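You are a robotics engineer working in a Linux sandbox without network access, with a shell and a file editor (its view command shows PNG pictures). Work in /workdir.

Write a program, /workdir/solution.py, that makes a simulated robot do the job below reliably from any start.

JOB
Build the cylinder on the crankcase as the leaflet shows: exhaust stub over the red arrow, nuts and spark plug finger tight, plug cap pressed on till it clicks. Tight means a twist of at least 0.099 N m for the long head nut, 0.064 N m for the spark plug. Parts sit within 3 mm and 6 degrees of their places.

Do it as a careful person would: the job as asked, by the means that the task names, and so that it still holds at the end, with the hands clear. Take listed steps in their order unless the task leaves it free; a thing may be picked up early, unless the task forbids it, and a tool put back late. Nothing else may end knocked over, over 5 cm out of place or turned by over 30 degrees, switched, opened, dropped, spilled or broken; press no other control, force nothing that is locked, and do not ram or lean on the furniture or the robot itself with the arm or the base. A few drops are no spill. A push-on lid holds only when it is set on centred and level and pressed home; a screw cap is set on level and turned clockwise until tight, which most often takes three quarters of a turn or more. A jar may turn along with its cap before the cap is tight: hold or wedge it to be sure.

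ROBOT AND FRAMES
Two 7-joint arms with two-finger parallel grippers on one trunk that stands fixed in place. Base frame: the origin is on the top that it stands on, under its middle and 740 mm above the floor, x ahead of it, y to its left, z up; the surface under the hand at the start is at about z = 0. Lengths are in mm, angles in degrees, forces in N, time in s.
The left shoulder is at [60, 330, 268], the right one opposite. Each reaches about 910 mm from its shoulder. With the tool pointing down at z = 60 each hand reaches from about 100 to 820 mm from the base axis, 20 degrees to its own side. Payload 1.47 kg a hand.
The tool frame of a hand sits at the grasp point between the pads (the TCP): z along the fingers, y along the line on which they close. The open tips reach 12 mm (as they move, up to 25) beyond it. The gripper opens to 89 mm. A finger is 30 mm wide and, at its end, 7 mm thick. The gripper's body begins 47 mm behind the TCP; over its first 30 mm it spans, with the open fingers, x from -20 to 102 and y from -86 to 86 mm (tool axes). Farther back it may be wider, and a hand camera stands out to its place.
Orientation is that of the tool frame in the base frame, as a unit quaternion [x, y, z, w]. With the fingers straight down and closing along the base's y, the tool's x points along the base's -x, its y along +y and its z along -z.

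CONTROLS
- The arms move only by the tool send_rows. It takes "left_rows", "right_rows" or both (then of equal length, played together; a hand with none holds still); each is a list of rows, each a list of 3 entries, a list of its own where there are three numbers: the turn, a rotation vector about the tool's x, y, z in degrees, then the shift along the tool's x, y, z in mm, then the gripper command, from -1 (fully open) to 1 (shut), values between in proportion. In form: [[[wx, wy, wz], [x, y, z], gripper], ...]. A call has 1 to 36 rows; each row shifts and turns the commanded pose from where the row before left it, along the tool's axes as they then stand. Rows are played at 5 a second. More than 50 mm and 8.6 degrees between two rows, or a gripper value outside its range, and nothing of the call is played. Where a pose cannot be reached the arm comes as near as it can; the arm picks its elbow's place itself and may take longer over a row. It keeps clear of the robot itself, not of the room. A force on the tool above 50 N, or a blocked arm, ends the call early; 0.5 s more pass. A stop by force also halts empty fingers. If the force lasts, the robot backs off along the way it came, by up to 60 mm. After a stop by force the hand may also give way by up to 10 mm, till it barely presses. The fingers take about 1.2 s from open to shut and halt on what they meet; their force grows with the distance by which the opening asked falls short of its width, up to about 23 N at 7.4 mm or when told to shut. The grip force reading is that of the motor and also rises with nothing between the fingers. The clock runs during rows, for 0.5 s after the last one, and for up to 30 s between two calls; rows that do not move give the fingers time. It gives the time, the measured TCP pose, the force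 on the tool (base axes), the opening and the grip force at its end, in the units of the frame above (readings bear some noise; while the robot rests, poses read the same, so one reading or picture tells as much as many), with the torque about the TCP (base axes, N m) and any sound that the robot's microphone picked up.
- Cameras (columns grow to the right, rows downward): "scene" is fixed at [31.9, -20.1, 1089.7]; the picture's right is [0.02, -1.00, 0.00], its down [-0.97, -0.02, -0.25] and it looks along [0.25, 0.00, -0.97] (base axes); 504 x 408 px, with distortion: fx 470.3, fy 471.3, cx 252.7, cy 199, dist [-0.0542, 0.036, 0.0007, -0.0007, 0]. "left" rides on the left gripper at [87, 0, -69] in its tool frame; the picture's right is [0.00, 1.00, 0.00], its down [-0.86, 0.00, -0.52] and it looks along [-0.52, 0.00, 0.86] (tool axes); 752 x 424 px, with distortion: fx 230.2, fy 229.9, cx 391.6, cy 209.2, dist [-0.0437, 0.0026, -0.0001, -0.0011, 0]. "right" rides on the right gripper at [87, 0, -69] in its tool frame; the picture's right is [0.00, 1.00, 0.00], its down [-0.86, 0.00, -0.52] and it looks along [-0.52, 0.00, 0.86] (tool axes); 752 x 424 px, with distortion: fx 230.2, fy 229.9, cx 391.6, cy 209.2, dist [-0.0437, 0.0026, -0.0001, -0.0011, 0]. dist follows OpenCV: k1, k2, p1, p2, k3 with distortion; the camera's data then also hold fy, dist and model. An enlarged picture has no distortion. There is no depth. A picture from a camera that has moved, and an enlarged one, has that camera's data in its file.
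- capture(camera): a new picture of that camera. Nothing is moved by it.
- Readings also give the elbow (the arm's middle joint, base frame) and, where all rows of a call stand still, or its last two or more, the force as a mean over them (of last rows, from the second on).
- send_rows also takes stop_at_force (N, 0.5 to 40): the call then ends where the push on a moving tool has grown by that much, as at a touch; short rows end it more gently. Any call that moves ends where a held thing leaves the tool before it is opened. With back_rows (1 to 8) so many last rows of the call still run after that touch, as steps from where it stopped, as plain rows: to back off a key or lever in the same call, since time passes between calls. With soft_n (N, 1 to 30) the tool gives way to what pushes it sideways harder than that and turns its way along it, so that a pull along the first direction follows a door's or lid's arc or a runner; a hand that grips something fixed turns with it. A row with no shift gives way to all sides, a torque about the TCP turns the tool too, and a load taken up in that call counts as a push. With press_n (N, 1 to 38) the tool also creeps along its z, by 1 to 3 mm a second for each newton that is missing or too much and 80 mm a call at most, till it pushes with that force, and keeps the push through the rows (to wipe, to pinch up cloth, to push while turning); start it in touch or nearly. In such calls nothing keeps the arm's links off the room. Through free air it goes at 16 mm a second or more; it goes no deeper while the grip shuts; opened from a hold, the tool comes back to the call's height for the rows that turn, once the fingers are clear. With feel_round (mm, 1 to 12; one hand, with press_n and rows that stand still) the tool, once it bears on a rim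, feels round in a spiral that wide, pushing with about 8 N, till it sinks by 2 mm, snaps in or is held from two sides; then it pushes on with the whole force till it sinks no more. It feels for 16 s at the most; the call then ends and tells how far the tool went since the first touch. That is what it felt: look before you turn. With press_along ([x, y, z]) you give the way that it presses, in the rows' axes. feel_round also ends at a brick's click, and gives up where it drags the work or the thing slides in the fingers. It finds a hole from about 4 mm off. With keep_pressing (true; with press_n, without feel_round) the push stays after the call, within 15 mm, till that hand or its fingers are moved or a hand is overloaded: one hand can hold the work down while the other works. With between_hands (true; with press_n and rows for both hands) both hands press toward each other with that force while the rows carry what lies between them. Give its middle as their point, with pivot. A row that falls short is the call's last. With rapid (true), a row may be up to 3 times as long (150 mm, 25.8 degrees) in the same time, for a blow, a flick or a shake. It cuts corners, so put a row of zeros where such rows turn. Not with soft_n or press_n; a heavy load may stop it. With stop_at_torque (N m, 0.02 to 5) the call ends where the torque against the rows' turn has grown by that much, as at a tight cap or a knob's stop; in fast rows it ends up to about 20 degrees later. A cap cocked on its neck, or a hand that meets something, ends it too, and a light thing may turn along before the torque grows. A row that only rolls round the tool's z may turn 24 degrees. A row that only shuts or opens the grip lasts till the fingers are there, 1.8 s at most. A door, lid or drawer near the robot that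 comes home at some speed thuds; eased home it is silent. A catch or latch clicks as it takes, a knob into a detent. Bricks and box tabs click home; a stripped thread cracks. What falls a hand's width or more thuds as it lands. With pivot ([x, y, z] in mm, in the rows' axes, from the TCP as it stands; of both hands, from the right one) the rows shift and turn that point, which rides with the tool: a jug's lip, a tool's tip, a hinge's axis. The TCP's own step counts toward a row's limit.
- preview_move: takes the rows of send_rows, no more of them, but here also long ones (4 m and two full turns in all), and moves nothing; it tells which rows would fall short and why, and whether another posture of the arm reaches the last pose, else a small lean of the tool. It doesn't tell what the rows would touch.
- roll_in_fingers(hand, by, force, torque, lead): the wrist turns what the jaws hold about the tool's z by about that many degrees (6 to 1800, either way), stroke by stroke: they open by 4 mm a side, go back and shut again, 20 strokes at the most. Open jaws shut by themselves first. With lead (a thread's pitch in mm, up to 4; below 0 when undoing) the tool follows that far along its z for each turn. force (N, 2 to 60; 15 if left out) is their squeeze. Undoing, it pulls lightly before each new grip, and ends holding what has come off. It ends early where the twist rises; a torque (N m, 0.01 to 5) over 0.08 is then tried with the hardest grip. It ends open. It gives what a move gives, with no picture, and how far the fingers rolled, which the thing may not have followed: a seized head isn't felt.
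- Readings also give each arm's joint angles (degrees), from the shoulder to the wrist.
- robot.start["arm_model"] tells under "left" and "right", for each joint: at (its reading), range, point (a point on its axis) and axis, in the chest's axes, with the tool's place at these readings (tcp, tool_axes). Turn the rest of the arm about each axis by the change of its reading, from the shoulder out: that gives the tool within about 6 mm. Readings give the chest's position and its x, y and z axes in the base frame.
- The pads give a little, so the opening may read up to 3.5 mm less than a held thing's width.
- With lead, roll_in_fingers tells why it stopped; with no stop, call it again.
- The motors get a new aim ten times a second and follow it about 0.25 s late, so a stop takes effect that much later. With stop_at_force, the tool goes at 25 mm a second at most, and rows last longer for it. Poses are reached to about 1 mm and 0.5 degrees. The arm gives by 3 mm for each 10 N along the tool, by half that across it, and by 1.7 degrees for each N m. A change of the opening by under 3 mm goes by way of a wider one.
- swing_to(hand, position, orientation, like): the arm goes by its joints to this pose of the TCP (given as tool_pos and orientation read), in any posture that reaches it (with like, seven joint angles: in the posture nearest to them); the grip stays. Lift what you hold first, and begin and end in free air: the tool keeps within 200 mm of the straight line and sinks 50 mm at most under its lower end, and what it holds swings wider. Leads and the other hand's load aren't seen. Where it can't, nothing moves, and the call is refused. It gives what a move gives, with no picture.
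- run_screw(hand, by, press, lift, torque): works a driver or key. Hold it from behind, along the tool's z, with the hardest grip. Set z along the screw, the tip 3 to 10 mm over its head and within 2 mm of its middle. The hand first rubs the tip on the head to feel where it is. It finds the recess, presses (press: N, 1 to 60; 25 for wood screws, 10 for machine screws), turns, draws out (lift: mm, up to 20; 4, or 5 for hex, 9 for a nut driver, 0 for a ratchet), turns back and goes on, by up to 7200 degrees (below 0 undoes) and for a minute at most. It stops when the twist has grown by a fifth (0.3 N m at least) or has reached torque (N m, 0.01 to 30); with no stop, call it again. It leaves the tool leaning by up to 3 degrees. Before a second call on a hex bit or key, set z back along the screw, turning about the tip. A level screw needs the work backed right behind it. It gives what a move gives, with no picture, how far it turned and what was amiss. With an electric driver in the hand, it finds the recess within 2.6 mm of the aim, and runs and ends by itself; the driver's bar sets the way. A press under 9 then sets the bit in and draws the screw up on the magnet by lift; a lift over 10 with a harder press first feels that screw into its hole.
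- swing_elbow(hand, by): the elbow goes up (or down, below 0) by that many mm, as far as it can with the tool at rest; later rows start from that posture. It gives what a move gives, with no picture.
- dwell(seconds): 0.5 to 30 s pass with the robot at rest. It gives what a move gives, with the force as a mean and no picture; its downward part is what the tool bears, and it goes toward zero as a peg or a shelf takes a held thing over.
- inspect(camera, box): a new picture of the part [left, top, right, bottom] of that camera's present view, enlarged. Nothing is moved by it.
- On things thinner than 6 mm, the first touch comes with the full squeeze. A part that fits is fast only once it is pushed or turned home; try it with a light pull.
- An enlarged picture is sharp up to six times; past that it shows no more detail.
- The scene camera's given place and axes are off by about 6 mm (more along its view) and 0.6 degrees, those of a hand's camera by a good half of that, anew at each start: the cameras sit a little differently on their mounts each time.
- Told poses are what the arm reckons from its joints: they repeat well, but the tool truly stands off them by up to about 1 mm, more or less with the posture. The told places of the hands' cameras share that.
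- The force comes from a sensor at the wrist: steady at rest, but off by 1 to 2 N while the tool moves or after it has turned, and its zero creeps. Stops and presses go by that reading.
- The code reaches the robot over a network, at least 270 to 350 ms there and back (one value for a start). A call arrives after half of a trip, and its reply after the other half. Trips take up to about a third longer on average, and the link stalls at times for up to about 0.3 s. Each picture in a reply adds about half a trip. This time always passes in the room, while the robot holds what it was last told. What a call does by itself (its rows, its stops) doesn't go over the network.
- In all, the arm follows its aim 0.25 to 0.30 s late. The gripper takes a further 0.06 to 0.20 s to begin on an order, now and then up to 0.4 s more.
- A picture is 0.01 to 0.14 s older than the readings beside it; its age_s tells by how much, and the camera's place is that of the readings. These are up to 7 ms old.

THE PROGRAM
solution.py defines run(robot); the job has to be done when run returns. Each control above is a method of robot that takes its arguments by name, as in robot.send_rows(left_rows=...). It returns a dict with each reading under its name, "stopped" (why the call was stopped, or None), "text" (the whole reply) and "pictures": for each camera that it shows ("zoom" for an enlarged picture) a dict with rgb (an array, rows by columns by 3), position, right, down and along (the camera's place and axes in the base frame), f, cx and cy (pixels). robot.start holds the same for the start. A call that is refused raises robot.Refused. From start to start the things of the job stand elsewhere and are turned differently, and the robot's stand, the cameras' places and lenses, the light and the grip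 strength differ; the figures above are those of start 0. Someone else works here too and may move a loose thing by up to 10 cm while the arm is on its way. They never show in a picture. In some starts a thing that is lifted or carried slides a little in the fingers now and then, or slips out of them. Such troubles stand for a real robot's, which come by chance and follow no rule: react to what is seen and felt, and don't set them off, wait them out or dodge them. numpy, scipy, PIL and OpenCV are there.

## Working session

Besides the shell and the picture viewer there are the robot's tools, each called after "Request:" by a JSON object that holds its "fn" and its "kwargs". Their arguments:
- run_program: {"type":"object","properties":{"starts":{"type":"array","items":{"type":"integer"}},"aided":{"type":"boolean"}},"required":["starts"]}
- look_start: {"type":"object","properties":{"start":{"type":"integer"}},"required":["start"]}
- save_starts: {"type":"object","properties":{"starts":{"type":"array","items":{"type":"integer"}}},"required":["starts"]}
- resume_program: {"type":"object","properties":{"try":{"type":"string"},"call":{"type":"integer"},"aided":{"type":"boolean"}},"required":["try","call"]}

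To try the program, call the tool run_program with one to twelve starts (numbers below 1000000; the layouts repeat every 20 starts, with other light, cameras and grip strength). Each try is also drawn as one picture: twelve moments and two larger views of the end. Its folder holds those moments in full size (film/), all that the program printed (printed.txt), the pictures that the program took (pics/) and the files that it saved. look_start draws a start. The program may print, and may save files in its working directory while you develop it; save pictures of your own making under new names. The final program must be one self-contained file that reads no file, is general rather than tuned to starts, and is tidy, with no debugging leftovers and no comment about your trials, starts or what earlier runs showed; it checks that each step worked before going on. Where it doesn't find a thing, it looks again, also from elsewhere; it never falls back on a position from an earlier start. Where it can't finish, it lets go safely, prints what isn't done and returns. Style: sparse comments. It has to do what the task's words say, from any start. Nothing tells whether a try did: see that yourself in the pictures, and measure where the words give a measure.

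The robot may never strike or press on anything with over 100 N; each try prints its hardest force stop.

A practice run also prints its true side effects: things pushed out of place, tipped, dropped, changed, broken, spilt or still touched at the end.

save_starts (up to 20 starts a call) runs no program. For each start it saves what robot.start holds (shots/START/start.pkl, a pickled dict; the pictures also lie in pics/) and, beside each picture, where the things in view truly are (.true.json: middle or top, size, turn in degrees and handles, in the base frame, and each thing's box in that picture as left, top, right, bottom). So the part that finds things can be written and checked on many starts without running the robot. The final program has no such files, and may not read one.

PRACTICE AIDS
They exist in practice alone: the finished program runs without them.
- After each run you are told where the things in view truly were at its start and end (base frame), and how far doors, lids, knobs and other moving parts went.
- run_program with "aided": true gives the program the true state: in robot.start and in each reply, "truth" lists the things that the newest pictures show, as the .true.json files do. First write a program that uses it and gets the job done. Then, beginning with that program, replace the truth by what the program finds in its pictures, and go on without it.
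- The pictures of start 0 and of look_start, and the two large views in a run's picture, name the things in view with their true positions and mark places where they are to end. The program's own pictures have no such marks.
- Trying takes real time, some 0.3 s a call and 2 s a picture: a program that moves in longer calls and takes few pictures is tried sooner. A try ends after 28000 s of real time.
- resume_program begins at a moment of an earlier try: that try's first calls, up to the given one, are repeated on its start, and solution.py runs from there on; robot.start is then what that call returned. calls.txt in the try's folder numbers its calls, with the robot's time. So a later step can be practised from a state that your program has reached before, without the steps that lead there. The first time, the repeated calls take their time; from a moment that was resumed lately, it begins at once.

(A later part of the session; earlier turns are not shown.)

```bash
cd /workdir && cat src/40_arm.py src/50_parts.py
```

```text
# The arms.

OPEN, WRIST = 88.8, 247.0


def tip_reach(gap):
    return np.sqrt(55 ** 2 - (gap / 2 - 9) ** 2) - 30


@lru_cache(None)
def hand_boxes(gap):
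    """The finger boxes and the body boxes of a hand, in its tool frame."""
    y, tip = gap / 2, tip_reach(gap)
    knuckle_y = np.interp(gap, [0, 45, OPEN], [53, 73, 87])
    knuckle_z = np.interp(gap, [0, 45, OPEN], [-34, -44, -60])
    side = [(-15, 15, y, y + 7, tip - 38, tip), (-8, 8, y + 7, y + 13.5, tip - 50, tip - 8),
            (-14, 14, y + 2, y + 20, -50, tip - 38), (-8, 8, y + 13, y + 36, -70, tip - 50),
            (-8, 8, 40, knuckle_y, -90, knuckle_z)]
    both = [b for s in side for b in (s, (s[0], s[1], -s[3], -s[2], s[4], s[5]))]
    return both[:4], both[4:] + [(-25, 25, -51, 51, -80, -46), (-37, 37, -51, 51, -190, -80),
                                 (-58, -30, -20, 20, -120, -78), (74, 114, -14, 14, -102, -61),
                                 (30, 90, -6, 6, -120, -82)]


@lru_cache(None)
def hand_shape(gap):
    fingers, body = hand_boxes(gap)
    return sum((box(*b).plain() for b in fingers + body[:7]), Shape())


@lru_cache(None)
def hand_points(gap, step=4):
    def skin(limits, spacing):
        low, high = np.array(limits[::2]), np.array(limits[1::2])
        grid = lattice(*(np.linspace(a, b, int((b - a) / spacing) + 2) for a, b in zip(low, high)))
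        return grid[((grid == low) | (grid == high)).any(-1)]

    fingers, body = hand_boxes(gap)
    return np.vstack([skin(b, step) for b in fingers]), np.vstack([skin(b, step + 8) for b in body])


class Trouble(Exception):
    """A step did not go as planned."""


class Missing(Exception):
    """A part is nowhere to be seen."""


class Arm:
    def __init__(self, robot, side):
        self.robot, self.side = robot, side
        start = robot.start
        model = start['arm_model'][side]
        chest = pose(start['chest position'])
        chest[:3, :3] = np.array(start['chest axes']).T
        self.heard_click = False
        self.read(start)
        self.aim, self.grip = self.tool, -1.0
        self.zero, self.limits = np.array(model['at']), np.array(model['range']).T
        self.pivots = apply(chest, model['point'])
        self.axes = unit(np.array(model['axis']) @ chest[:3, :3].T)
        self.zero_tool = placed(self.tool, apply(chest, model['tcp']))
        self.shoulder = self.pivots[0]
        self.outward = np.sign(self.shoulder[1])
        self.lens = start['pictures'][side]
        self.camera = inv(self.tool) @ camera_pose(self.lens)
        self.mount, self.balance = np.eye(4), np.ones(3)
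        self.case = self.load = self.held = self.width = None
        self.way_out = ()
        self.lookout = hand_down([390, self.outward * 210, 400], 0)
        self.parking = hand_down([290, self.outward * 550, 400], self.outward * 20)

    def read(self, reply):
        self.tool = pose(reply[self.side + '_tool_pos'])
        self.tool[:3, :3] = Rotation.from_quat(reply[self.side + '_orientation']).as_matrix()
        self.gap = reply[self.side + '_finger_gap']
        self.force = np.array(reply.get(self.side + '_mean force', reply[self.side + '_wrist_force']))
        self.joints = np.array(reply[self.side + '_joint angles'])
        self.reply = reply
        self.heard_click |= any(line.startswith('heard') and ('snap' in line or 'click' in line)
                                for line in reply['text'].splitlines())
        return reply

    @property
    def place(self):
        return self.tool[:3, 3]

    def forward(self, joints):
        T, pivots, axes = np.eye(4), [], []
        turns = Rotation.from_rotvec(self.axes * np.radians(joints - self.zero)[:, None]).as_matrix()
        for R, pivot, axis in zip(turns, self.pivots, self.axes):
            pivots.append(apply(T, pivot))
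            axes.append(T[:3, :3] @ axis)
            T = T @ np.vstack([np.c_[R, pivot - R @ pivot], [0, 0, 0, 1]])
        return T @ self.zero_tool, np.array(pivots), np.array(axes)

    def posture(self, T, margin=1):
        """Joint angles for T with the elbow up, or None if that is out of easy reach."""
        wrist = apply(T, -WRIST * Z) - self.shoulder
        joints = np.array([heading(wrist) * self.axes[0, 2], -10, 0, 130, 0, 60, 0])
        now, _, axes = self.forward(joints)
        joints[6] = np.degrees(np.arctan2(np.cross(now[:3, 0], T[:3, 0]) @ axes[6], now[:3, 0] @ T[:3, 0]))
        for _ in range(30):
            now, pivots, axes = self.forward(joints)
            miss = np.r_[(T - now)[:3, 3], 200 * np.radians(turn_of(T @ inv(now)))]
            if norm(miss) < 0.3:
                joints[6] = wrap(joints[6])
                spare = np.minimum(joints - self.limits[0], self.limits[1] - joints)
                spare = np.r_[spare, joints[3] - 32, joints[5] - 2]
                return joints if (spare > margin * np.array([10, 10, 10, 4, 10, 10, 14, 10, 10])).all() else None
            J = np.vstack([np.cross(axes, now[:3, 3] - pivots).T, 200 * axes.T])
            J[:, 2] = 0
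            step = np.degrees(np.linalg.solve(J.T @ J + 20 * np.eye(7), J.T @ miss))
            joints += step * min(1, 20 / np.abs(step).max())
        return None

    def limbs(self, joints):
        """Points along the middle of the forearm and the wrist."""
        T, pivots, _ = self.forward(joints)
        knots = [pivots[3], pivots[5], apply(T, -WRIST * Z), apply(T, -190 * Z)]
        return np.vstack([np.linspace(a, b, 6) for a, b in zip(knots, knots[1:])])

    def polar(self, T):
        """Radius, height and bearing about the shoulder; the wrist's bearing, its roll and its lean."""
        out = T[:3, 3] - self.shoulder
        upright = pointed(T, -Z)
        away = heading(apply(T, -WRIST * Z) - self.shoulder)
        return np.r_[norm(out[:2]), out[2], heading(out), away, wrap(heading(upright[:3, 0]) - away),
                     turn_of(T @ inv(upright))]

    def roll(self, T):
        return self.polar(T)[4]

    def arc(self, A, B):
        """Poses from A to B round the shoulder, rolling the way that the wrist can."""
        a, b = self.polar(A), self.polar(B)
        turn = np.hypot((b - a)[3:5].sum(), norm((b - a)[5:]))
        length = np.hypot(norm((b - a)[:2]), max(a[0], b[0]) * np.radians(b[2] - a[2]))
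        return [pose(self.shoulder + apply(spin(Z, q[2]), [q[0], 0, q[1]]), q[5:]) @ hand_down(0, q[3] + q[4])
                for q in np.linspace(a, b, int(max(length / 44, turn / 8.2)) + 2)]

    def rows(self, poses, step=45):
        way = stepped([self.aim, *poses], step, 8.4)
        changes = [inv(A) @ B for A, B in zip(way, way[1:])]
        return [self.row(turn_of(change), change[:3, 3]) for change in changes]

    def row(self, turn=(0, 0, 0), shift=(0, 0, 0)):
        return [[float(v) for v in turn], [float(v) for v in shift], self.grip]

    def send(self, rows, **options):
        """Plays the rows; tells whether they ran to their end."""
        for k in range(0, len(rows), 36):
            reply = self.read(self.robot.send_rows(**{self.side + '_rows': rows[k:k + 36]}, **options))
            for turn, shift, _ in rows[k:k + 36]:
                self.aim = self.aim @ pose(shift, turn)
            distance, angle = apart(self.aim, self.tool)
            if reply['stopped'] or 'press_n' in options or distance > 6 or angle > 3:
                self.aim = self.tool
                return False
        return True

    def move(self, *poses, step=45):
        if not self.send(self.rows(poses + poses[-1:], step)):
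            raise Trouble(f'the {self.side} arm did not get there ({self.reply["stopped"] or "out of reach"})')

    def feel(self, *poses, force):
        """Moves gently; tells whether it got there without a touch."""
        return self.send(self.rows(poses, 4.9), stop_at_force=force)

    def withdraw(self):
        self.move(*self.way_out, step=20)
        self.way_out = ()

    def holding(self):
        return abs(self.gap - self.width) < 3.5

    def check_hold(self):
        if not self.holding():
            raise Trouble(f'the {self.load.kind.name} slipped from the fingers')

    def set_opening(self, gap):
        self.grip = float(np.clip(1 - 2 * gap / OPEN, -1, 1))

    def open_to(self, gap):
        self.set_opening(gap)
        self.send([self.row()] * 2)

    def swing(self, T):
        self.read(self.robot.swing_to(hand=self.side, position=T[:3, 3].tolist(),
                                      orientation=Rotation.from_matrix(T[:3, :3]).as_quat().tolist(),
                                      like=self.posture(T).tolist()))
        self.aim = self.tool

    def picture(self, frame=(140, 0, 640, 282)):
        zoom = self.robot.inspect(camera=self.side, box=[int(round(v)) for v in frame])['pictures']['zoom']
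        self.tool = camera_pose(zoom) @ inv(self.camera)
        return View(zoom, self.mount, hand_shape(round(self.gap)).at(self.tool), self.balance)

    def look(self, point, radius):
        """An enlarged picture of what lies within radius of the point."""
        local = apply(inv(self.tool @ self.camera @ self.mount), point)
        depth = max(local[2], 20)
        flat = local[:2] / depth
        size = np.array(self.lens['rgb'].shape[1::-1])
        share = self.lens['f'] * radius / depth * np.hypot(1, flat[1]) / size[1]
        half = size * np.clip(share, 1 / 12, 1 / 2)
        flat *= 1 + self.lens['dist'][0] * min(flat @ flat, 4)
        middle = np.clip(self.lens['f'] * flat + [self.lens['cx'], self.lens['cy']], half, size - half)
        return self.picture(np.r_[middle - half, middle + half])


# The kinds of parts: how each looks, is held and goes on.

Grip = namedtuple('Grip', 'hand width opening cost use')
Pinch = namedtuple('Pinch', 'offset heights width openings turns')
Lying = namedtuple('Lying', 'height tilts station width')
Thread = namedtuple('Thread', 'strokes torque')
Fitting = namedtuple('Fitting', 'mouth through end force')


class Kind:
    """fitting gives the heights of the part's foot where it meets its guide, is on it and is let go."""

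    def __init__(self, name, shape, cue, period, places, level, fitting, pinch, lying=None):
        self.name, self.shape, self.cue, self.period = name, shape, cue, period
        self.seats = [pose([x, y, level]) for x, y in places]
        self.fitting, self.pinch, self.lying = fitting, pinch, lying
        corners = shape.corners()
        self.height = round(corners[:, 2].max() + corners[:, 2].min(), 1)
        self.middle = Z * self.height / 2
        self.girth = np.linalg.norm(corners[:, :2], axis=1).max()
        self.radius = np.linalg.norm(corners - self.middle, axis=1).max()
        self.large = self.girth > 30
        self.reversible = self.height < 21
        section = cv2.approxPolyDP(cv2.convexHull(np.float32(corners[:, :2])), 0.5, True)[:, 0].astype(float)
        self.hull = prism(section, 0, self.height).plain()
        rim = np.vstack([np.linspace(a, b, int(norm(b - a) / 12) + 1, endpoint=False)
                         for a, b in zip(section, np.roll(section, -1, 0))])
        self.skin = np.vstack([np.c_[rim, np.full(len(rim), z)] for z in np.linspace(0, self.height, 4)])

    def slack(self, slack):
        return slack if self.period else slack[:5] + (0.001,)

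    def centred(self, T, centre):
        return placed(T, centre) @ pose(-self.middle)

    def attitudes(self):
        """The ways in which it may rest, as (turns, height of its middle)."""
        period = 90 if self.period == 360 else self.period
        yield [spin(Z, yaw) for yaw in np.arange(0, period or 1, 7.5 if self.large else 15)], self.height / 2
        if self.lying:
            yaws = range(0, 180, 15) if self.reversible else range(0, 360, 10)
            for tilt in self.lying.tilts:
                yield ([spin(Z, yaw) @ spin(X, tilt) for yaw in yaws],
                       self.lying.height + max(0, np.cos(np.radians(tilt))) * self.height / 3)

    def lies(self, T):
        return self.lying is not None and tilt_of(T) > 35

    def grips(self, T):
        """Ways to hold it at T: fit for its seat, to stand it up, or only to shift it."""
        return self.lying_grips(T) if self.lies(T) else self.standing_grips()

    def standing_grips(self):
        offset, heights, width, openings, turns = self.pinch
        for lean in (0, 20, -20, 35, -30, 45) if self.lying else (0,):
            aside = np.sign(lean) * (15 - 12 * (1 - abs(lean) / 55))
            for turn, side, height, opening in lattice(turns, (90, -90) if offset else [0], heights,
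                                                       openings).reshape(-1, 4):
                hand = (spin(Z, turn) @ hand_down([offset, 0, height], side, lean)
                        @ pose([aside, 0, -tip_reach(width)]))
                cost = 4 * heights.index(height) + 3 * openings.index(opening) + (40 + abs(lean) / 5) * bool(lean)
                yield Grip(hand, width, opening, cost, 'stand' if lean else 'fit')

    def lying_grips(self, T):
        width, centre = self.lying.width, apply(T, self.middle)
        for end, lean, depth, spare in lattice((1, -1), (0, -20, -25, -30, -35, 50, 60, 67), (7.5, 5.5, 4.3),
                                               (14, 7)).reshape(-1, 4):
            if lean and end < 0 and not self.reversible:
                continue
            axis, slope = end * T[:3, 2], np.tan(np.radians(abs(lean)))
            along = self.lying.station - self.height / 2 + depth * (1 / slope - slope) / 2 if lean else 0
            if not lean and not self.reversible:
                along = self.lying.station - self.height / 2
            hand = (hand_down(centre + along * axis - depth * Z, heading(axis) + 180 * (lean > 0), lean)
                    @ pose([15 * np.sign(lean), 0, -tip_reach(width)]))
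            cost = (7.5 - depth) * 2 + (14 - spare) / 2 + (lean > 0) * 5 + (0 if lean else 60)
            yield Grip(inv(T) @ hand, width, width + spare, cost, 'stand' if lean else 'shift')


class Part:
    def __init__(self, kind, T):
        self.kind, self.pose = kind, T

    @property
    def centre(self):
        return apply(self.pose, self.kind.middle)


MIDDLE, ROUND = [(0, 0)], range(0, 360, 15)
dowel = Kind('dowel', DOWEL, 'dark', 0, STUDS[:2], 65, Fitting(STUD_TOP, 160, 104, 6),
             Pinch(0, (4, 7), 10.8, (24, 17), ROUND), Lying(5.4, [90], 9, 10.8))
base_gasket = Kind('base gasket', BASE_GASKET, 'green', 90, MIDDLE, 72, Fitting(STUD_TOP, 150, 121, 3),
                   Pinch(0, (-4.5, -2, 0), 80, (OPEN,), range(0, 360, 90)))
barrel = Kind('barrel', BARREL, 'pale', 360, MIDDLE, 73, Fitting(STUD_TOP, 75.5, 71, 12),
              Pinch(30, (44,), 30, (42, 37), range(0, 360, 90)))
head_gasket = Kind('head gasket', HEAD_GASKET, 'copper', 90, MIDDLE, 139, Fitting(STUD_TOP, 155, 144, 3),
                   Pinch(0, (-4.5, -2, 0), 62, (74, 68), range(0, 360, 90)))
head = Kind('head', HEAD, 'pale', 180, MIDDLE, 140, Fitting(STUD_TOP, 142.5, 138.5, 10),
            Pinch(29, (14.5,), 28, (38, 34), (0, 180)))
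washer = Kind('washer', WASHER, 'pale', 0, STUDS, 164, Fitting(STUD_TOP, 172, 168.5, 3),
              Pinch(0, (-4, -2, 0), 16, (28, 22), ROUND))
nut = Kind('nut', NUT, 'brass', 60, STUDS, 165.6, Fitting(STUD_TOP, 174.7, 169, 7),
           Pinch(0, (6, 11), 12.8, (27, 20), range(0, 360, 60)), Lying(6.4, [90], 14, 14.4))
plug = Kind('spark plug', PLUG, 'pale', 60, MIDDLE, 141, Fitting(152, 150, 144, 7),
            Pinch(0, (32,), 12, (28, 20), ROUND), Lying(9, [99, 74], 24, 22.5))
cap = Kind('plug cap', CAP, 'red', 0, MIDDLE, 168.5, Fitting(205, 175, 166, 6),
           Pinch(0, (24,), 19.6, (35, 28), ROUND), Lying(10, [90, 68], 31, 19.6))
STEPS = dowel, base_gasket, barrel, head_gasket, head, washer, nut, plug, cap
THREADS = {nut: Thread(6, 0.15), plug: Thread(5, 0.09)}
```

```bash
cd /workdir && cat src/60_scene.py src/70_plan.py
```

```text
# What is known of the work place.

SURE, LIKELY = 0.72, 0.5


class Scene:
    def __init__(self, case):
        self.case = case
        self.ground = TABLE + (BOARD + PLATE).at(case).plain()
        self.engine = CASTING.at(case).plain()
        self.leaflet = Shape()
        self.parts, self.done, self.failed = [], [], []

    def missing(self, kind):
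        return len(kind.seats) - self.done.count(kind) - len(self.loose(kind))

    def loose(self, kind):
        return [part for part in self.parts if part.kind is kind]

    def things(self, without=None):
        fixed = ROBOT.plain() + HOLDERS.at(self.case).plain() + self.engine + self.leaflet
        return sum((part.kind.hull.at(part.pose) for part in self.parts if part is not without), fixed)

    def add(self, kind, seat):
        self.done.append(kind)
        self.engine += kind.shape.at(self.case @ seat).plain()

    def levels(self, point, radius):
        line = np.arange(-radius, radius + 1, 3)
        return np.unique(self.ground.tops(point[:2] + lattice(line, line).reshape(-1, 2)))

    def free_spots(self, part):
        """Flat places with room round them, the best first."""
        things, spots = self.things(part), []
        for point in apply(self.case, lattice(range(-60, 160, 35), range(-360, 361, 30), [BOARD_TOP])).reshape(-1, 3):
            room = things.clearance(point[None] + 3 * Z, 120) - part.kind.radius
            if room > 12 and len(self.levels(point, part.kind.girth + 12)) == 1:
                spots.append((norm(point - part.centre) / 15 - min(room, 45), point))
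        chosen = []
        for _, point in sorted(spots, key=lambda spot: spot[0]):
            if all(norm(point - other) > 55 for other in chosen):
                chosen.append(point)
        return chosen[:10]

    def rested(self, view, kind, T):
        """Fits a standing part anew, on the surface that it most likely stands on."""
        free = refine(view, kind.shape, T, kind.slack(UPRIGHT if kind.lying else FREE), 1.5)
        centre = apply(free, kind.middle)
        distance = norm(centre - view.eye)
        if tilt_of(free) < (1 + distance / 200) * (1 if kind.large else 3):
            for level in sorted(self.levels(centre, kind.girth + 12), key=lambda z: abs(z - free[2, 3])):
                point = view.on_level(view.project(centre), level + kind.height / 2)
                near = abs(level - free[2, 3]) < 2 + 0.4 * distance / kind.radius
                if near and level in self.levels(point, kind.girth * 0.7):
                    return refine(view, kind.shape, kind.centred(pointed(free), point), kind.slack(FLAT), 1)
        return free

    def fitted(self, view, kind, guesses, span):
        step = 2.5 if span > 10 else 1.2
        shape = FINS if kind is barrel else kind.shape
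        slack = kind.slack(FREE if kind.large else FLAT) if tilt_of(guesses[0]) < 35 else FLAT
        _, T = locate(view, shape, guesses, span, step, slack)
        if kind is barrel and len(guesses) > 1:
            stub, T = best_of((match(view, FINS.plain() + STUB, T @ spin(Z, yaw)), T @ spin(Z, yaw))
                              for yaw in range(0, 360, 90))
            if stub < 0.4:
                return 0.0, T
        if kind.lies(T):
            T = refine(view, kind.shape, T, kind.slack((4, 4, 4, 8, 8, 8)), 2, T[:3, :3])
        else:
            T = self.rested(view, kind, T)
        return match(view, kind.shape, T) * colour_match(view, kind, T), T

    def recognise(self, view, kind, point, guess=None):
        """How well a part of this kind fits the picture near the point, and its pose."""
        best = (0.0, None) if guess is None else self.fitted(view, kind, [guess], 7)
        pixel = view.project(point)
        for turns, height in kind.attitudes():
            if best[0] < SURE:
                level = self.levels(view.on_level(pixel, 5 + height), 0)[0]
                centre = view.on_level(pixel, level + height)
                guesses = [kind.centred(turn, centre) for turn in turns]
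                best = best_of([best, self.fitted(view, kind, guesses, 5 + 0.4 * kind.radius)])
        return best

    def scan(self, wide, look):
        """Notes the missing parts that show in the wide view; look enlarges a place."""
        zooms = []
        for kind in base_gasket, head_gasket, barrel, head, cap, nut, washer, plug, dowel:
            if self.missing(kind) <= 0:
                continue
            size = 2 * kind.girth if kind.large else 1.5 * kind.girth + 0.2 * kind.height
            spots = wide.spots(kind.cue, size, BOARD_TOP + 0.7 * kind.height, self.things())
            spots = [point for point in spots if abs(point[1] - wide.eye[1]) < 0.68 * wide.eye[2]]
            for point in spots[:self.missing(kind) + 3]:
                if self.missing(kind) <= 0 or any(norm(point - part.centre) < 10 for part in self.parts):
                    continue
                view = next((view for view in zooms
                             if view.holds(view.project(point), (kind.radius + 8) * view.scale(point))), None)
                if view is None:
                    view = look(point, kind.radius + 25)
                    view.cover += self.engine
                    zooms.append(view)
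                score, T = self.recognise(view, kind, point)
                if score > LIKELY and self.things().clearance(apply(T, kind.middle)[None]) > 0:
                    self.parts.append(Part(kind, T))


def colour_match(view, kind, T):
    if kind.cue == 'pale':
        return 1.0
    shape, scale, open_view = kind.shape.at(T), view.scale(T[:3, 3]), ~view.mask(view.cover, 4)
    inside = view.mask(shape) & open_view
    around = view.mask(shape, 4 * scale) & ~view.mask(shape, scale) & open_view
    if not inside.any() or not around.any():
        return 0.0
    cue = view.cues[kind.cue]
    return float(ramp(cue[inside].mean() - cue[around].mean(), 0.05, 0.25))


# Choosing grasps and ways.

ABOVE_ALL = 88.0
Plan = namedtuple('Plan', 'cost arm grip way goal')


def way_in(T, gap):
    """From above all loose things down to T, at last along the fingers."""
    rise = max(ABOVE_ALL - apply(T, np.vstack(hand_points(gap, 10)))[:, 2].min(), 50)
    steep = -T[2, 2]
    back = rise / steep if steep > 0.68 else 45
    return shifted(T, Z * (rise - back * steep)) @ pose(-Z * back), T @ pose(-Z * back), T


def risk(scene, things, arm, grip, way):
    """Zero for a way with room to spare; endless for one that collides or is out of reach."""
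    fingers, body = hand_points(grip.opening)
    pads, knuckles = (apply(way[-1], points) for points in hand_points(grip.width))
    floor, side, bulk = scene.ground.clearance(pads), things.clearance(pads), scene.ground.clearance(knuckles)
    for T in stepped(way[::-1], 18, 90):
        side = min(side, things.clearance(apply(T, fingers), 6))
        bulk = min(bulk, things.clearance(apply(T, body)))
        if floor < -0.3 or side < 0.7 or bulk < 3:
            return np.inf
    for T in way[0], way[-1]:
        joints = arm.posture(T)
        if joints is None or things.clearance(arm.limbs(joints), 60) < 55:
            return np.inf
    local = apply(inv(scene.case), knuckles)
    beyond = np.abs(local[local[:, 2] < 150, 1]).max(initial=440) - 440
    return 10 * max(0, 1 - floor) + 4 * max(0, 5 - side) + 15 - bulk + beyond / 2


def effort(arm, A, B):
    roll = arm.roll(B)
    return abs(roll - arm.roll(A)) / 40 + max(0, abs(roll) - 135) / 5


def seat_for(scene, arm, kind, seat, held, start):
    """The easiest of the turns in which the held part may go on its seat."""
    body, options = hand_points(kind.pinch.width)[1], []
    for yaw in range(0, 360, kind.period if kind.large else 15):
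        goal = arm.case @ seat @ spin(Z, yaw)
        T = placed(goal, [*goal[:2, 3], kind.fitting.end]) @ inv(held)
        if kind not in THREADS or arm.roll(T) > -30:
            crowding = 0 if kind.large else 3 * (6 - scene.engine.clearance(apply(T, body), 6))
            options.append((effort(arm, start, T) + crowding, goal, T))
    options.sort(key=lambda option: option[0])
    return next(((cost, goal) for cost, goal, T in options if arm.posture(T) is not None), (np.inf, None))


def spot_for(scene, things, arm, part, grip, spots):
    """Where and how to put the part down, so that it can be taken better."""
    best, start = (np.inf, None), part.pose @ grip.hand
    if grip.use == 'shift':
        attitude = part.pose
    else:
        attitude = spin(X, 180 * (grip.hand[2, 2] > 0))
    attitude = part.kind.centred(attitude, 0)
    foot = apply(attitude, part.kind.shape.corners())[:, 2].min()
    pads, body = (apply(attitude @ grip.hand, points)[:, 2].min() for points in hand_points(grip.width))
    drop = max(0, foot - pads + 1, foot - body + 5)
    if drop > (12 if part.kind.reversible else 3) or (not part.kind.reversible and attitude[2, 2] < -0.9):
        return best
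    for rank, spot in enumerate(spots):
        goals = [pose(spot + Z * (drop - foot), Z * yaw) @ attitude for yaw in range(0, 360, 30)]
        if grip.use == 'shift':
            costs = [abs(wrap(heading(T[:3, 2]) - heading(spot - arm.shoulder))) / 5 for T in goals]
        else:
            costs = [effort(arm, start, T @ grip.hand) for T in goals]
        for k in np.argsort(costs):
            cost = costs[k] + rank + drop
            if cost < best[0]:
                cost += risk(scene, things, arm, grip, way_in(goals[k] @ grip.hand, grip.opening)) / 2
                best = min(best, (cost, goals[k]), key=lambda option: option[0])
        if best[0] < np.inf:
            break
    return best


def plan_grasp(scene, arms, active, part, seat):
    things, options, places = scene.things(part), [], {}
    for grip in part.kind.grips(part.pose):
        T = part.pose @ grip.hand
        for arm in arms:
            cost = effort(arm, arm.aim, T) if arm is active else effort(arm, arm.lookout, T) + 14
            cost += max(0, -arm.outward * T[1, 3] - 120) / 8
            cost += 25 * sum(side == arm.side and np.all(np.less(apart(T, other), (15, 20)))
                             for side, other in scene.failed)
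            options.append((cost + grip.cost, arm, grip, T))
    best, spots = Plan(np.inf, *[None] * 4), None
    for cost, arm, grip, T in sorted(options, key=lambda option: option[0]):
        if cost + (5 if grip.use == 'fit' else 15) >= best.cost:
            continue
        way = way_in(T, grip.opening)
        cost += risk(scene, things, arm, grip, way)
        if cost >= best.cost:
            continue
        if grip.use == 'fit':
            more, goal = seat_for(scene, arm, part.kind, seat, inv(grip.hand), T)
        else:
            key = arm.side, grip.use, round(grip.hand[2, 2], 2), round(abs(grip.hand[2, 3] - part.kind.height / 2))
            if places.get(key) == np.inf:
                continue
            spots = spots or scene.free_spots(part)
            more, goal = spot_for(scene, things, arm, part, grip, spots)
            places[key] = more
        if cost + more < best.cost:
            best = Plan(cost + more, arm, grip, way, goal)
    if best.arm is None:
        raise Trouble(f'no hand can get at the {part.kind.name}')
    return best


def route(scene, arm, goal):
    """The lowest clear way from where the hand is to the goal."""
    things = scene.things()
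    points = np.vstack(hand_points(round(arm.gap), 10) + hand_points(round(OPEN * (1 - arm.grip) / 2), 10))
    if arm.load:
        points = np.vstack([points, apply(arm.held, arm.load.kind.skin)])
    ends = [(T[:3, 3], things.clearance(apply(T, points))) for T in (arm.aim, goal)]

    def raised(T, floor, pull):
        inward = unit([330 - T[0, 3], arm.outward * 100 - T[1, 3], 0])
        return shifted(T, Z * max(0, floor - apply(T, points)[:, 2].min()) + pull * inward)

    def shortfall(T):
        need = min(15, *(room - 1 + 0.1 * norm(T[:3, 3] - place) for place, room in ends))
        return need - things.clearance(apply(T, points))

    fallback = 9, None
    for pulls in (0, 0), (0, 90), (90, 0), (90, 90), (170, 170):
        for floor in ABOVE_ALL, 140, scene.engine.bounds[:, 1, 2].max() + 20, 270:
            arc = arm.arc(raised(arm.aim, floor, pulls[0]), raised(goal, floor, pulls[1]))
            arc = [raised(T, floor, 0) for T in arc]
            worst = 0
            for T in stepped([arm.aim, *arc, goal], 23, 9):
                worst = max(worst, shortfall(T))
                if worst >= fallback[0]:
                    break
            if worst < fallback[0] and all(arm.posture(T, 0) is not None for T in arc[::3] + arc[-1:]):
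                fallback = worst, [arc[0], *arc, arc[-1], goal]
                if worst <= 0:
                    return fallback[1]
    if fallback[1] is None:
        raise Trouble(f'there is no clear way for the {arm.side} arm')
    return fallback[1]
```

```bash
cd /workdir && cat src/80_job.py
```

```text
# The job.

PITCH = 1.25
NUDGES = np.c_[np.vstack([np.zeros((2, 2)), ring(1.1, 5), ring(2.2, 7)]), np.zeros(14)]


class Job:
    def __init__(self, robot):
        self.robot = robot
        self.arms = [Arm(robot, 'left'), Arm(robot, 'right')]
        self.active = self.scene = None

    def use(self, arm):
        """One arm works while the other waits well aside."""
        if arm is not self.active:
            self.park()
            arm.swing(arm.lookout)
            self.active = arm

    def park(self):
        arm = self.active
        if arm:
            if arm.place[2] < 330:
                self.travel(arm, hand_down([370, arm.outward * 210, 340], 0))
            arm.swing(arm.parking)
        self.active = None

    def travel(self, arm, goal):
        self.use(arm)
        arm.move(*route(self.scene, arm, goal))

    # Looking.

    def survey(self):
        left, right = self.arms
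        right.swing(right.parking)
        views = []
        for arm in left, right:
            self.use(arm)
            arm.send([arm.row()])
            wide = arm.picture()
            arm.balance = wide.balance = white_balance(wide.rgb)
            self.gauge_camera(arm, self.scene.case if self.scene else self.find_crankcase(arm, wide))
            self.scene = self.scene or Scene(arm.case)
            arm.move(*arm.arc(arm.aim, arm.lookout))
            views.append(arm.picture())
            self.scene.leaflet = LEAFLET.at(find_leaflet(views, self.scene.case)).plain()
            self.scene.scan(views[-1], arm.look)
        self.search(lambda: not any(self.scene.missing(kind) > 0 for kind in STEPS), self.viewpoints()[2:])

    def find_crankcase(self, arm, wide):
        for place in [370, 0, 400], [300, -150, 400], None:
            for point in wide.spots('green', 170, PLATE_TOP, Shape())[:3]:
                guesses = [pose([*point[:2], 0], Z * yaw) for yaw in range(-90, 90, 6)]
                score, T = locate(wide, CRANKCASE, guesses, 64, 4, FLAT, 2)
                T = refine(wide, CRANKCASE, T, FREE)
                if match(wide, CRANKCASE, T) > LIKELY:
                    return pose([*T[:2, 3], 0], Z * heading(T[:3, 0]))
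            if place:
                arm.move(hand_down(place, 0))
                wide = arm.picture()
        raise Trouble('the crankcase was not found')

    def gauge_camera(self, arm, case):
        """Looks at the crankcase from three sides, which tells its place and how the camera sits."""
        views, fits = [], []
        for turn in -105, 0, 105:
            T = hand_down(apply(case, 240 * Z), heading(case[:3, 3] - arm.shoulder) + arm.outward * turn)
            arm.move(*arm.arc(arm.aim, T), T, T)
            views.append(arm.look(apply(case, 105 * Z), 95))
            fits.append(locate(views[-1], CRANKCASE, [case], 16, 2, FREE)[1])
        mount, case, miss = calibrate(views, fits)
        if miss > 2:
            raise Trouble('the views of the crankcase do not agree')
        for view in views:
            view.camera = view.told @ mount

        def redness(T):
            arrow = apply(T, [[[*ARROW.mean(0), PLATE_TOP]]])
            return sum(sample(view.cues['red'], view.project(arrow)).item() for view in views)

        arm.mount, arm.case = mount, max((case, case @ spin(Z, 180)), key=redness)

    def viewpoints(self):
        stands = (390, 210, 0), (260, 90, 0), (270, 130, -130), (330, 400, 0), (470, 60, 60)
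        arms = sorted(self.arms, key=lambda arm: arm is not self.active)
        views = [[(arm, hand_down([x, arm.outward * y, 400 if k == 0 else 350], arm.outward * facing))
                  for k, (x, y, facing) in enumerate(stands)] for arm in arms]
        return [views[0][0], views[1][0], *views[0][1:], *views[1][1:]]

    def search(self, found, viewpoints):
        for arm, T in viewpoints:
            if found():
                return
            self.use(arm)
            arm.set_opening(OPEN)
            self.travel(arm, T)
            self.scene.scan(arm.picture(), arm.look)

    def choose(self, kind):
        scene = self.scene
        self.search(lambda: scene.loose(kind), self.viewpoints())
        if not scene.loose(kind):
            scene.parts = []
            self.search(lambda: not any(scene.missing(other) > 0 for other in STEPS), self.viewpoints())
        if not scene.loose(kind):
            raise Missing(f'a {kind.name} was not found')
        return min(scene.loose(kind), key=lambda part: norm(part.centre - self.active.place)
                   + 1000 * kind.lies(part.pose))

    def examine(self, arm, part):
        kind = part.kind

        def sight():
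            view = arm.look(part.centre, kind.radius + 16)
            view.cover += self.scene.engine
            score, T = self.scene.recognise(view, kind, part.centre, part.pose)
            if score < LIKELY:
                self.scene.parts.remove(part)
                raise Trouble(f'the {kind.name} is not where it was seen')
            part.pose = T
            return view, T

        view, T = sight()
        if kind.lies(T):
            things, hand = self.scene.things(), np.vstack(hand_points(round(arm.gap), 10))
            sides = [arm.aim @ pose(Y * way) for way in (70, -70, 40, -40)]
            self.travel(arm, max(sides, key=lambda S: things.clearance(apply(S, hand))
                                 - 100 * (arm.posture(S) is None)))
            other, U = sight()
            if kind.reversible and T[:3, 2] @ U[:3, 2] < 0:
                U = U @ pose(2 * kind.middle, 180 * X)
            foot, top = (crossing([view, other], [apply(T, end), apply(U, end)]) for end in (0 * Z, 2 * kind.middle))
            if abs(norm(top - foot) - kind.height) < 2.5:
                axis = (top - foot) * [1, 1, abs(top[2] - foot[2]) > 2.5]
                part.pose = kind.centred(pointed(U, axis), (foot + top) / 2)

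    def gauge_hold(self, arm):
        """Sees how the part sits in the fingers."""
        kind = arm.load.kind
        arm.check_hold()
        view = arm.look(apply(arm.tool @ arm.held, kind.middle), kind.radius + 8)
        T, axes = arm.tool @ arm.held, arm.tool[:3, :3]
        loose = FREE if kind.large else kind.slack((9, 9, 9, 0.001, 9, 9))
        firm = refine(view, kind.shape, T, loose if kind.large else kind.slack(FLAT), 1.5, axes)
        score = match(view, kind.shape, firm)
        fits = [refine(view, kind.shape, firm, loose, 1.5, axes)]
        if score < SURE:
            centre = apply(T, kind.middle)
            swept = [sweep(view, kind.shape, kind.centred(spin(axes[:, 1], tip) @ T, centre), 12, 1.5, axes.T[::2])
                     for tip in range(-32, 33, 8)]
            swept.sort(key=lambda found: -found[0])
            fits += [refine(view, kind.shape, U, loose, 2, axes) for _, U in swept[:3]]
        slid, U = best_of((match(view, kind.shape, U), U) for U in fits)
        if max(score, slid) > 0.4:
            arm.held = inv(arm.tool) @ (U if slid > score + 0.1 else firm)

    def seen_at(self, arm, kind, goal):
        """How far above its seat the part is seen, or None if it does not show there."""
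        view = arm.look(apply(goal, kind.middle), kind.radius + 12)
        view.cover += self.scene.engine
        slack = kind.slack(FREE if kind.large else (1, 1, 0.001, 0.001, 0.001, 30))
        yaws = range(0, 60, 15) if kind.period == 60 else [0]
        score, T = locate(view, kind.shape, [goal @ spin(Z, yaw) for yaw in yaws], 1, 1, slack, 2)
        miss = np.linalg.norm(apply(T, kind.skin) - apply(goal, kind.skin), axis=1).max() if kind.large \
            else apart(T, goal)[0]
        return score > 0.45 and miss < (2.5 if kind.large else 1.4)

    def check(self, arm, kind, goal):
        if self.seen_at(arm, kind, goal):
            return True
        away = heading(goal[:3, 3] - arm.shoulder)
        for turn in -100, 20, 130:
            self.travel(arm, hand_down([*goal[:2, 3], arm.aim[2, 3]], away + turn))
            if self.seen_at(arm, kind, goal):
                return True
        return False

    # Taking and putting down.

    def approach(self, part, seat):
        plan = plan_grasp(self.scene, self.arms, self.active, part, seat)
        for _ in range(3):
            self.use(plan.arm)
            plan.arm.set_opening(plan.grip.opening)
            self.travel(plan.arm, plan.way[0])
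            self.examine(plan.arm, part)
            plan = plan_grasp(self.scene, self.arms, self.active, part, seat)
            if plan.arm is self.active and np.all(np.less(apart(plan.way[0], plan.arm.aim), (100, 50))):
                break
        plan.arm.set_opening(plan.grip.opening)
        if np.any(np.greater(apart(plan.way[0], plan.arm.aim), (6, 4))):
            self.travel(plan.arm, plan.way[0])
        return plan

    def grasp(self, part, plan):
        arm, grip, (hover, back, T) = plan.arm, plan.grip, plan.way
        self.scene.failed.append((arm.side, T))
        arm.way_out = back, hover
        if not arm.feel(back, T, force=4) and apart(arm.tool, T)[0] > 2.5:
            raise Trouble(f'the fingers met something on their way to the {part.kind.name}')
        arm.held = inv(arm.tool) @ part.pose
        arm.held[1] = inv(grip.hand)[1]
        arm.held[:3, :3] = inv(grip.hand)[:3, :3]
        arm.open_to(0)
        if abs(arm.gap - grip.width) > 2.6:
            raise Trouble(f'the fingers missed the {part.kind.name}')
        self.scene.failed.pop()
        self.scene.parts.remove(part)
        arm.load, arm.width = part, arm.gap
        arm.withdraw()
        arm.check_hold()

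    def put_down(self, arm, goal):
        part, T = arm.load, goal @ inv(arm.held)
        opening = min(OPEN, round(arm.width) + 9)
        hover, back, _ = way_in(T, opening)
        rise = ABOVE_ALL - apply(goal, part.kind.skin)[:, 2].min()
        self.travel(arm, shifted(T, Z * max(rise, hover[2, 3] - T[2, 3])))
        arm.way_out = arm.aim,
        arm.feel(shifted(T, -1.5 * Z), force=3)
        arm.check_hold()
        if arm.place[2] > T[2, 3] + 12:
            raise Trouble(f'there was no room to put the {part.kind.name} down')
        part.pose = shifted(goal, Z * (self.scene.levels(goal[:3, 3], 0)[0] + rise - ABOVE_ALL))
        if part.kind.reversible and tilt_of(goal) > 150:
            part.pose = part.pose @ pose(2 * part.kind.middle, 180 * X)
        self.scene.parts.append(part)
        arm.load, arm.way_out = None, way_in(arm.aim, opening)[1::-1]
        arm.open_to(opening)
        arm.withdraw()

    def take(self, kind, seat):
        """Ends with a part in a hand, held so that it can go on its seat."""
        part = self.choose(kind)
        for _ in range(5):
            plan = self.approach(part, seat)
            self.grasp(part, plan)
            if plan.grip.use == 'fit':
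                return plan.arm, plan.goal
            self.put_down(plan.arm, plan.goal)
        raise Trouble(f'the {kind.name} would not stand')

    def recover(self):
        """Draws the hand back, and puts down what it holds."""
        arm = self.active
        if arm.load and not arm.holding():
            arm.load = None
        if not arm.load and arm.grip > 0.95:
            arm.open_to(arm.gap + 7)
        if arm.way_out:
            arm.feel(*arm.way_out, force=15)
            arm.way_out = ()
        if arm.load:
            part = arm.load
            grip = Grip(inv(arm.held), round(arm.width), min(OPEN, round(arm.width) + 9), 0,
                        'shift' if part.kind.lies(part.pose) else 'stand')
            _, goal = spot_for(self.scene, self.scene.things(), arm, part, grip, self.scene.free_spots(part))
            self.put_down(arm, part.pose if goal is None or part.kind.height < 2 else goal)

    # Fitting.

    def lower(self, arm, goal):
        """Guides the held part down over its studs, or into its hole."""
        kind = arm.load.kind
        mouth, through, end, force = kind.fitting

        def at(height, nudge=0):
            return shifted(placed(goal, [*goal[:2, 3], height]), nudge) @ inv(arm.held)

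        def foot():
            return (arm.tool @ arm.held)[2, 3]

        top = self.scene.engine.bounds[:, 1, 2].max() + 20
        self.travel(arm, at(top))
        for attempt, nudge in enumerate(NUDGES):
            if attempt % 3 < 2:
                self.gauge_hold(arm)
            arm.way_out = at(top),
            if attempt:
                arm.move(shifted(arm.aim, 3 * Z), at(foot() + 3, nudge), step=3)
            arm.feel(at(max(foot() - 6, min(foot(), mouth + 8)), nudge), at(end, nudge), force=force)
            arm.check_hold()
            if foot() < through:
                return
            if foot() > mouth + 1.5:
                sight = unit(arm.held[:3, 3] - arm.camera[:3, 3])
                arm.held = shifted(arm.held, sight * min(foot() - mouth, 6) / sight[2])
        raise Trouble(f'the {kind.name} would not go on')

    def screw(self, arm, kind, goal):
        """Spins the part most of the way down, then has the wrist tighten it."""
        strokes, torque = THREADS[kind]
        axis, width = pose(goal[:3, 3]), kind.pinch.width
        first = 60 + (150 - arm.joints[6]) % 60
        arm.move(*(axis @ pose(-Z * share, -Z * first * share) @ inv(axis) @ arm.aim
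                   for share in np.linspace(0, 1, int(first / 8) + 2)[1:]))
        arm.load = None
        arm.set_opening(width + 8)
        height = max(goal[2, 3] + kind.pinch.heights[0] + tip_reach(width) + 5, arm.aim[2, 3] - 2)
        centred = hand_down([*goal[:2, 3], height], heading(arm.aim[:3, 0]))
        rows, back = [arm.row()] + arm.rows([centred], 4), 60 * round((arm.joints[6] + 150) / 60)
        arm.way_out = shifted(centred, 45 * Z),
        for _ in range(strokes):
            rows += [arm.row(-Z * back / 13)] * 13
            arm.set_opening(0)
            arm.send(rows + [arm.row()])
            if abs(arm.gap - width) > 2.6:
                raise Trouble(f'the {kind.name} left its thread')
            if not arm.send([arm.row(Z * 300 / 13, Z * PITCH * 300 / 360 / 13)] * 13, stop_at_torque=0.09):
                break
            arm.set_opening(width + 8)
            rows, back = [arm.row(), arm.row(shift=-Z * PITCH * 300 / 360)], 300
        for _ in range(4):
            reply = arm.read(self.robot.roll_in_fingers(hand=arm.side, by=1800, lead=PITCH, torque=torque))
            arm.aim, arm.way_out = arm.tool, (shifted(arm.tool, 45 * Z),)
            arm.set_opening(arm.gap)
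            if 'torque asked' in (reply['stopped'] or ''):
                return
        raise Trouble(f'the {kind.name} did not come tight')

    def press(self, arm):
        """Pushes the cap until it clicks: first in the grip, then with the fingertips."""
        for way in 8, 6:
            if not arm.heard_click:
                arm.send(arm.rows([shifted(arm.aim, -Z * way)] * 2, 1.5))
        if not arm.heard_click:
            top = arm.case @ cap.seats[0] @ pose(2 * cap.middle)
            T = hand_down(top[:3, 3] + Z * tip_reach(0), heading(arm.aim[:3, 0]))
            arm.load, arm.aim = None, arm.tool
            arm.open_to(cap.pinch.openings[-1])
            arm.move(shifted(T, 15 * Z), step=15)
            arm.open_to(0)
            arm.feel(shifted(T, -3 * Z), force=4)
            arm.send([arm.row()] * 12, press_n=35)
        arm.move(arm.tool, step=4)

    def fit(self, kind, seat):
        arm, goal = self.take(kind, seat)
        arm.heard_click = False
        self.lower(arm, goal)
        if kind in THREADS:
            self.screw(arm, kind, goal)
        else:
            if kind is cap:
                self.press(arm)
            arm.load = None
            arm.open_to(kind.pinch.openings[-1])
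        top = max(self.scene.engine.bounds[:, 1, 2].max(), goal[2, 3] + kind.height)
        arm.way_out = placed(arm.aim, [*arm.aim[:2, 3], top + 45]),
        arm.withdraw()
        if not self.check(arm, kind, goal) or (kind is cap and not arm.heard_click):
            raise Trouble(f'the {kind.name} is not on its seat')
        self.scene.add(kind, seat)

    def step(self, kind, seat):
        for _ in range(7):
            try:
                return self.fit(kind, seat)
            except (Trouble, self.robot.Refused) as trouble:
                print(f'{trouble}; trying again')
                self.recover()
        raise Trouble(f'the {kind.name} could not be fitted')

    def build(self):
        self.survey()
        for kind in STEPS:
            for seat in kind.seats:
                self.step(kind, seat)


def run(robot):
    job = Job(robot)
    try:
        job.build()
        print('The cylinder is built.')
    except (Trouble, Missing, robot.Refused) as trouble:
        done = job.scene.done if job.scene else []
        rest = [f'{len(kind.seats) - done.count(kind)} x {kind.name}' for kind in STEPS
                if done.count(kind) < len(kind.seats)]
        print(f'Stopped: {trouble}. Not done: {", ".join(rest)}.')
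    try:
        if job.active:
            job.recover()
            job.park()
    except (Trouble, robot.Refused) as trouble:
        print(f'The hand could not be drawn back: {trouble}.')
```

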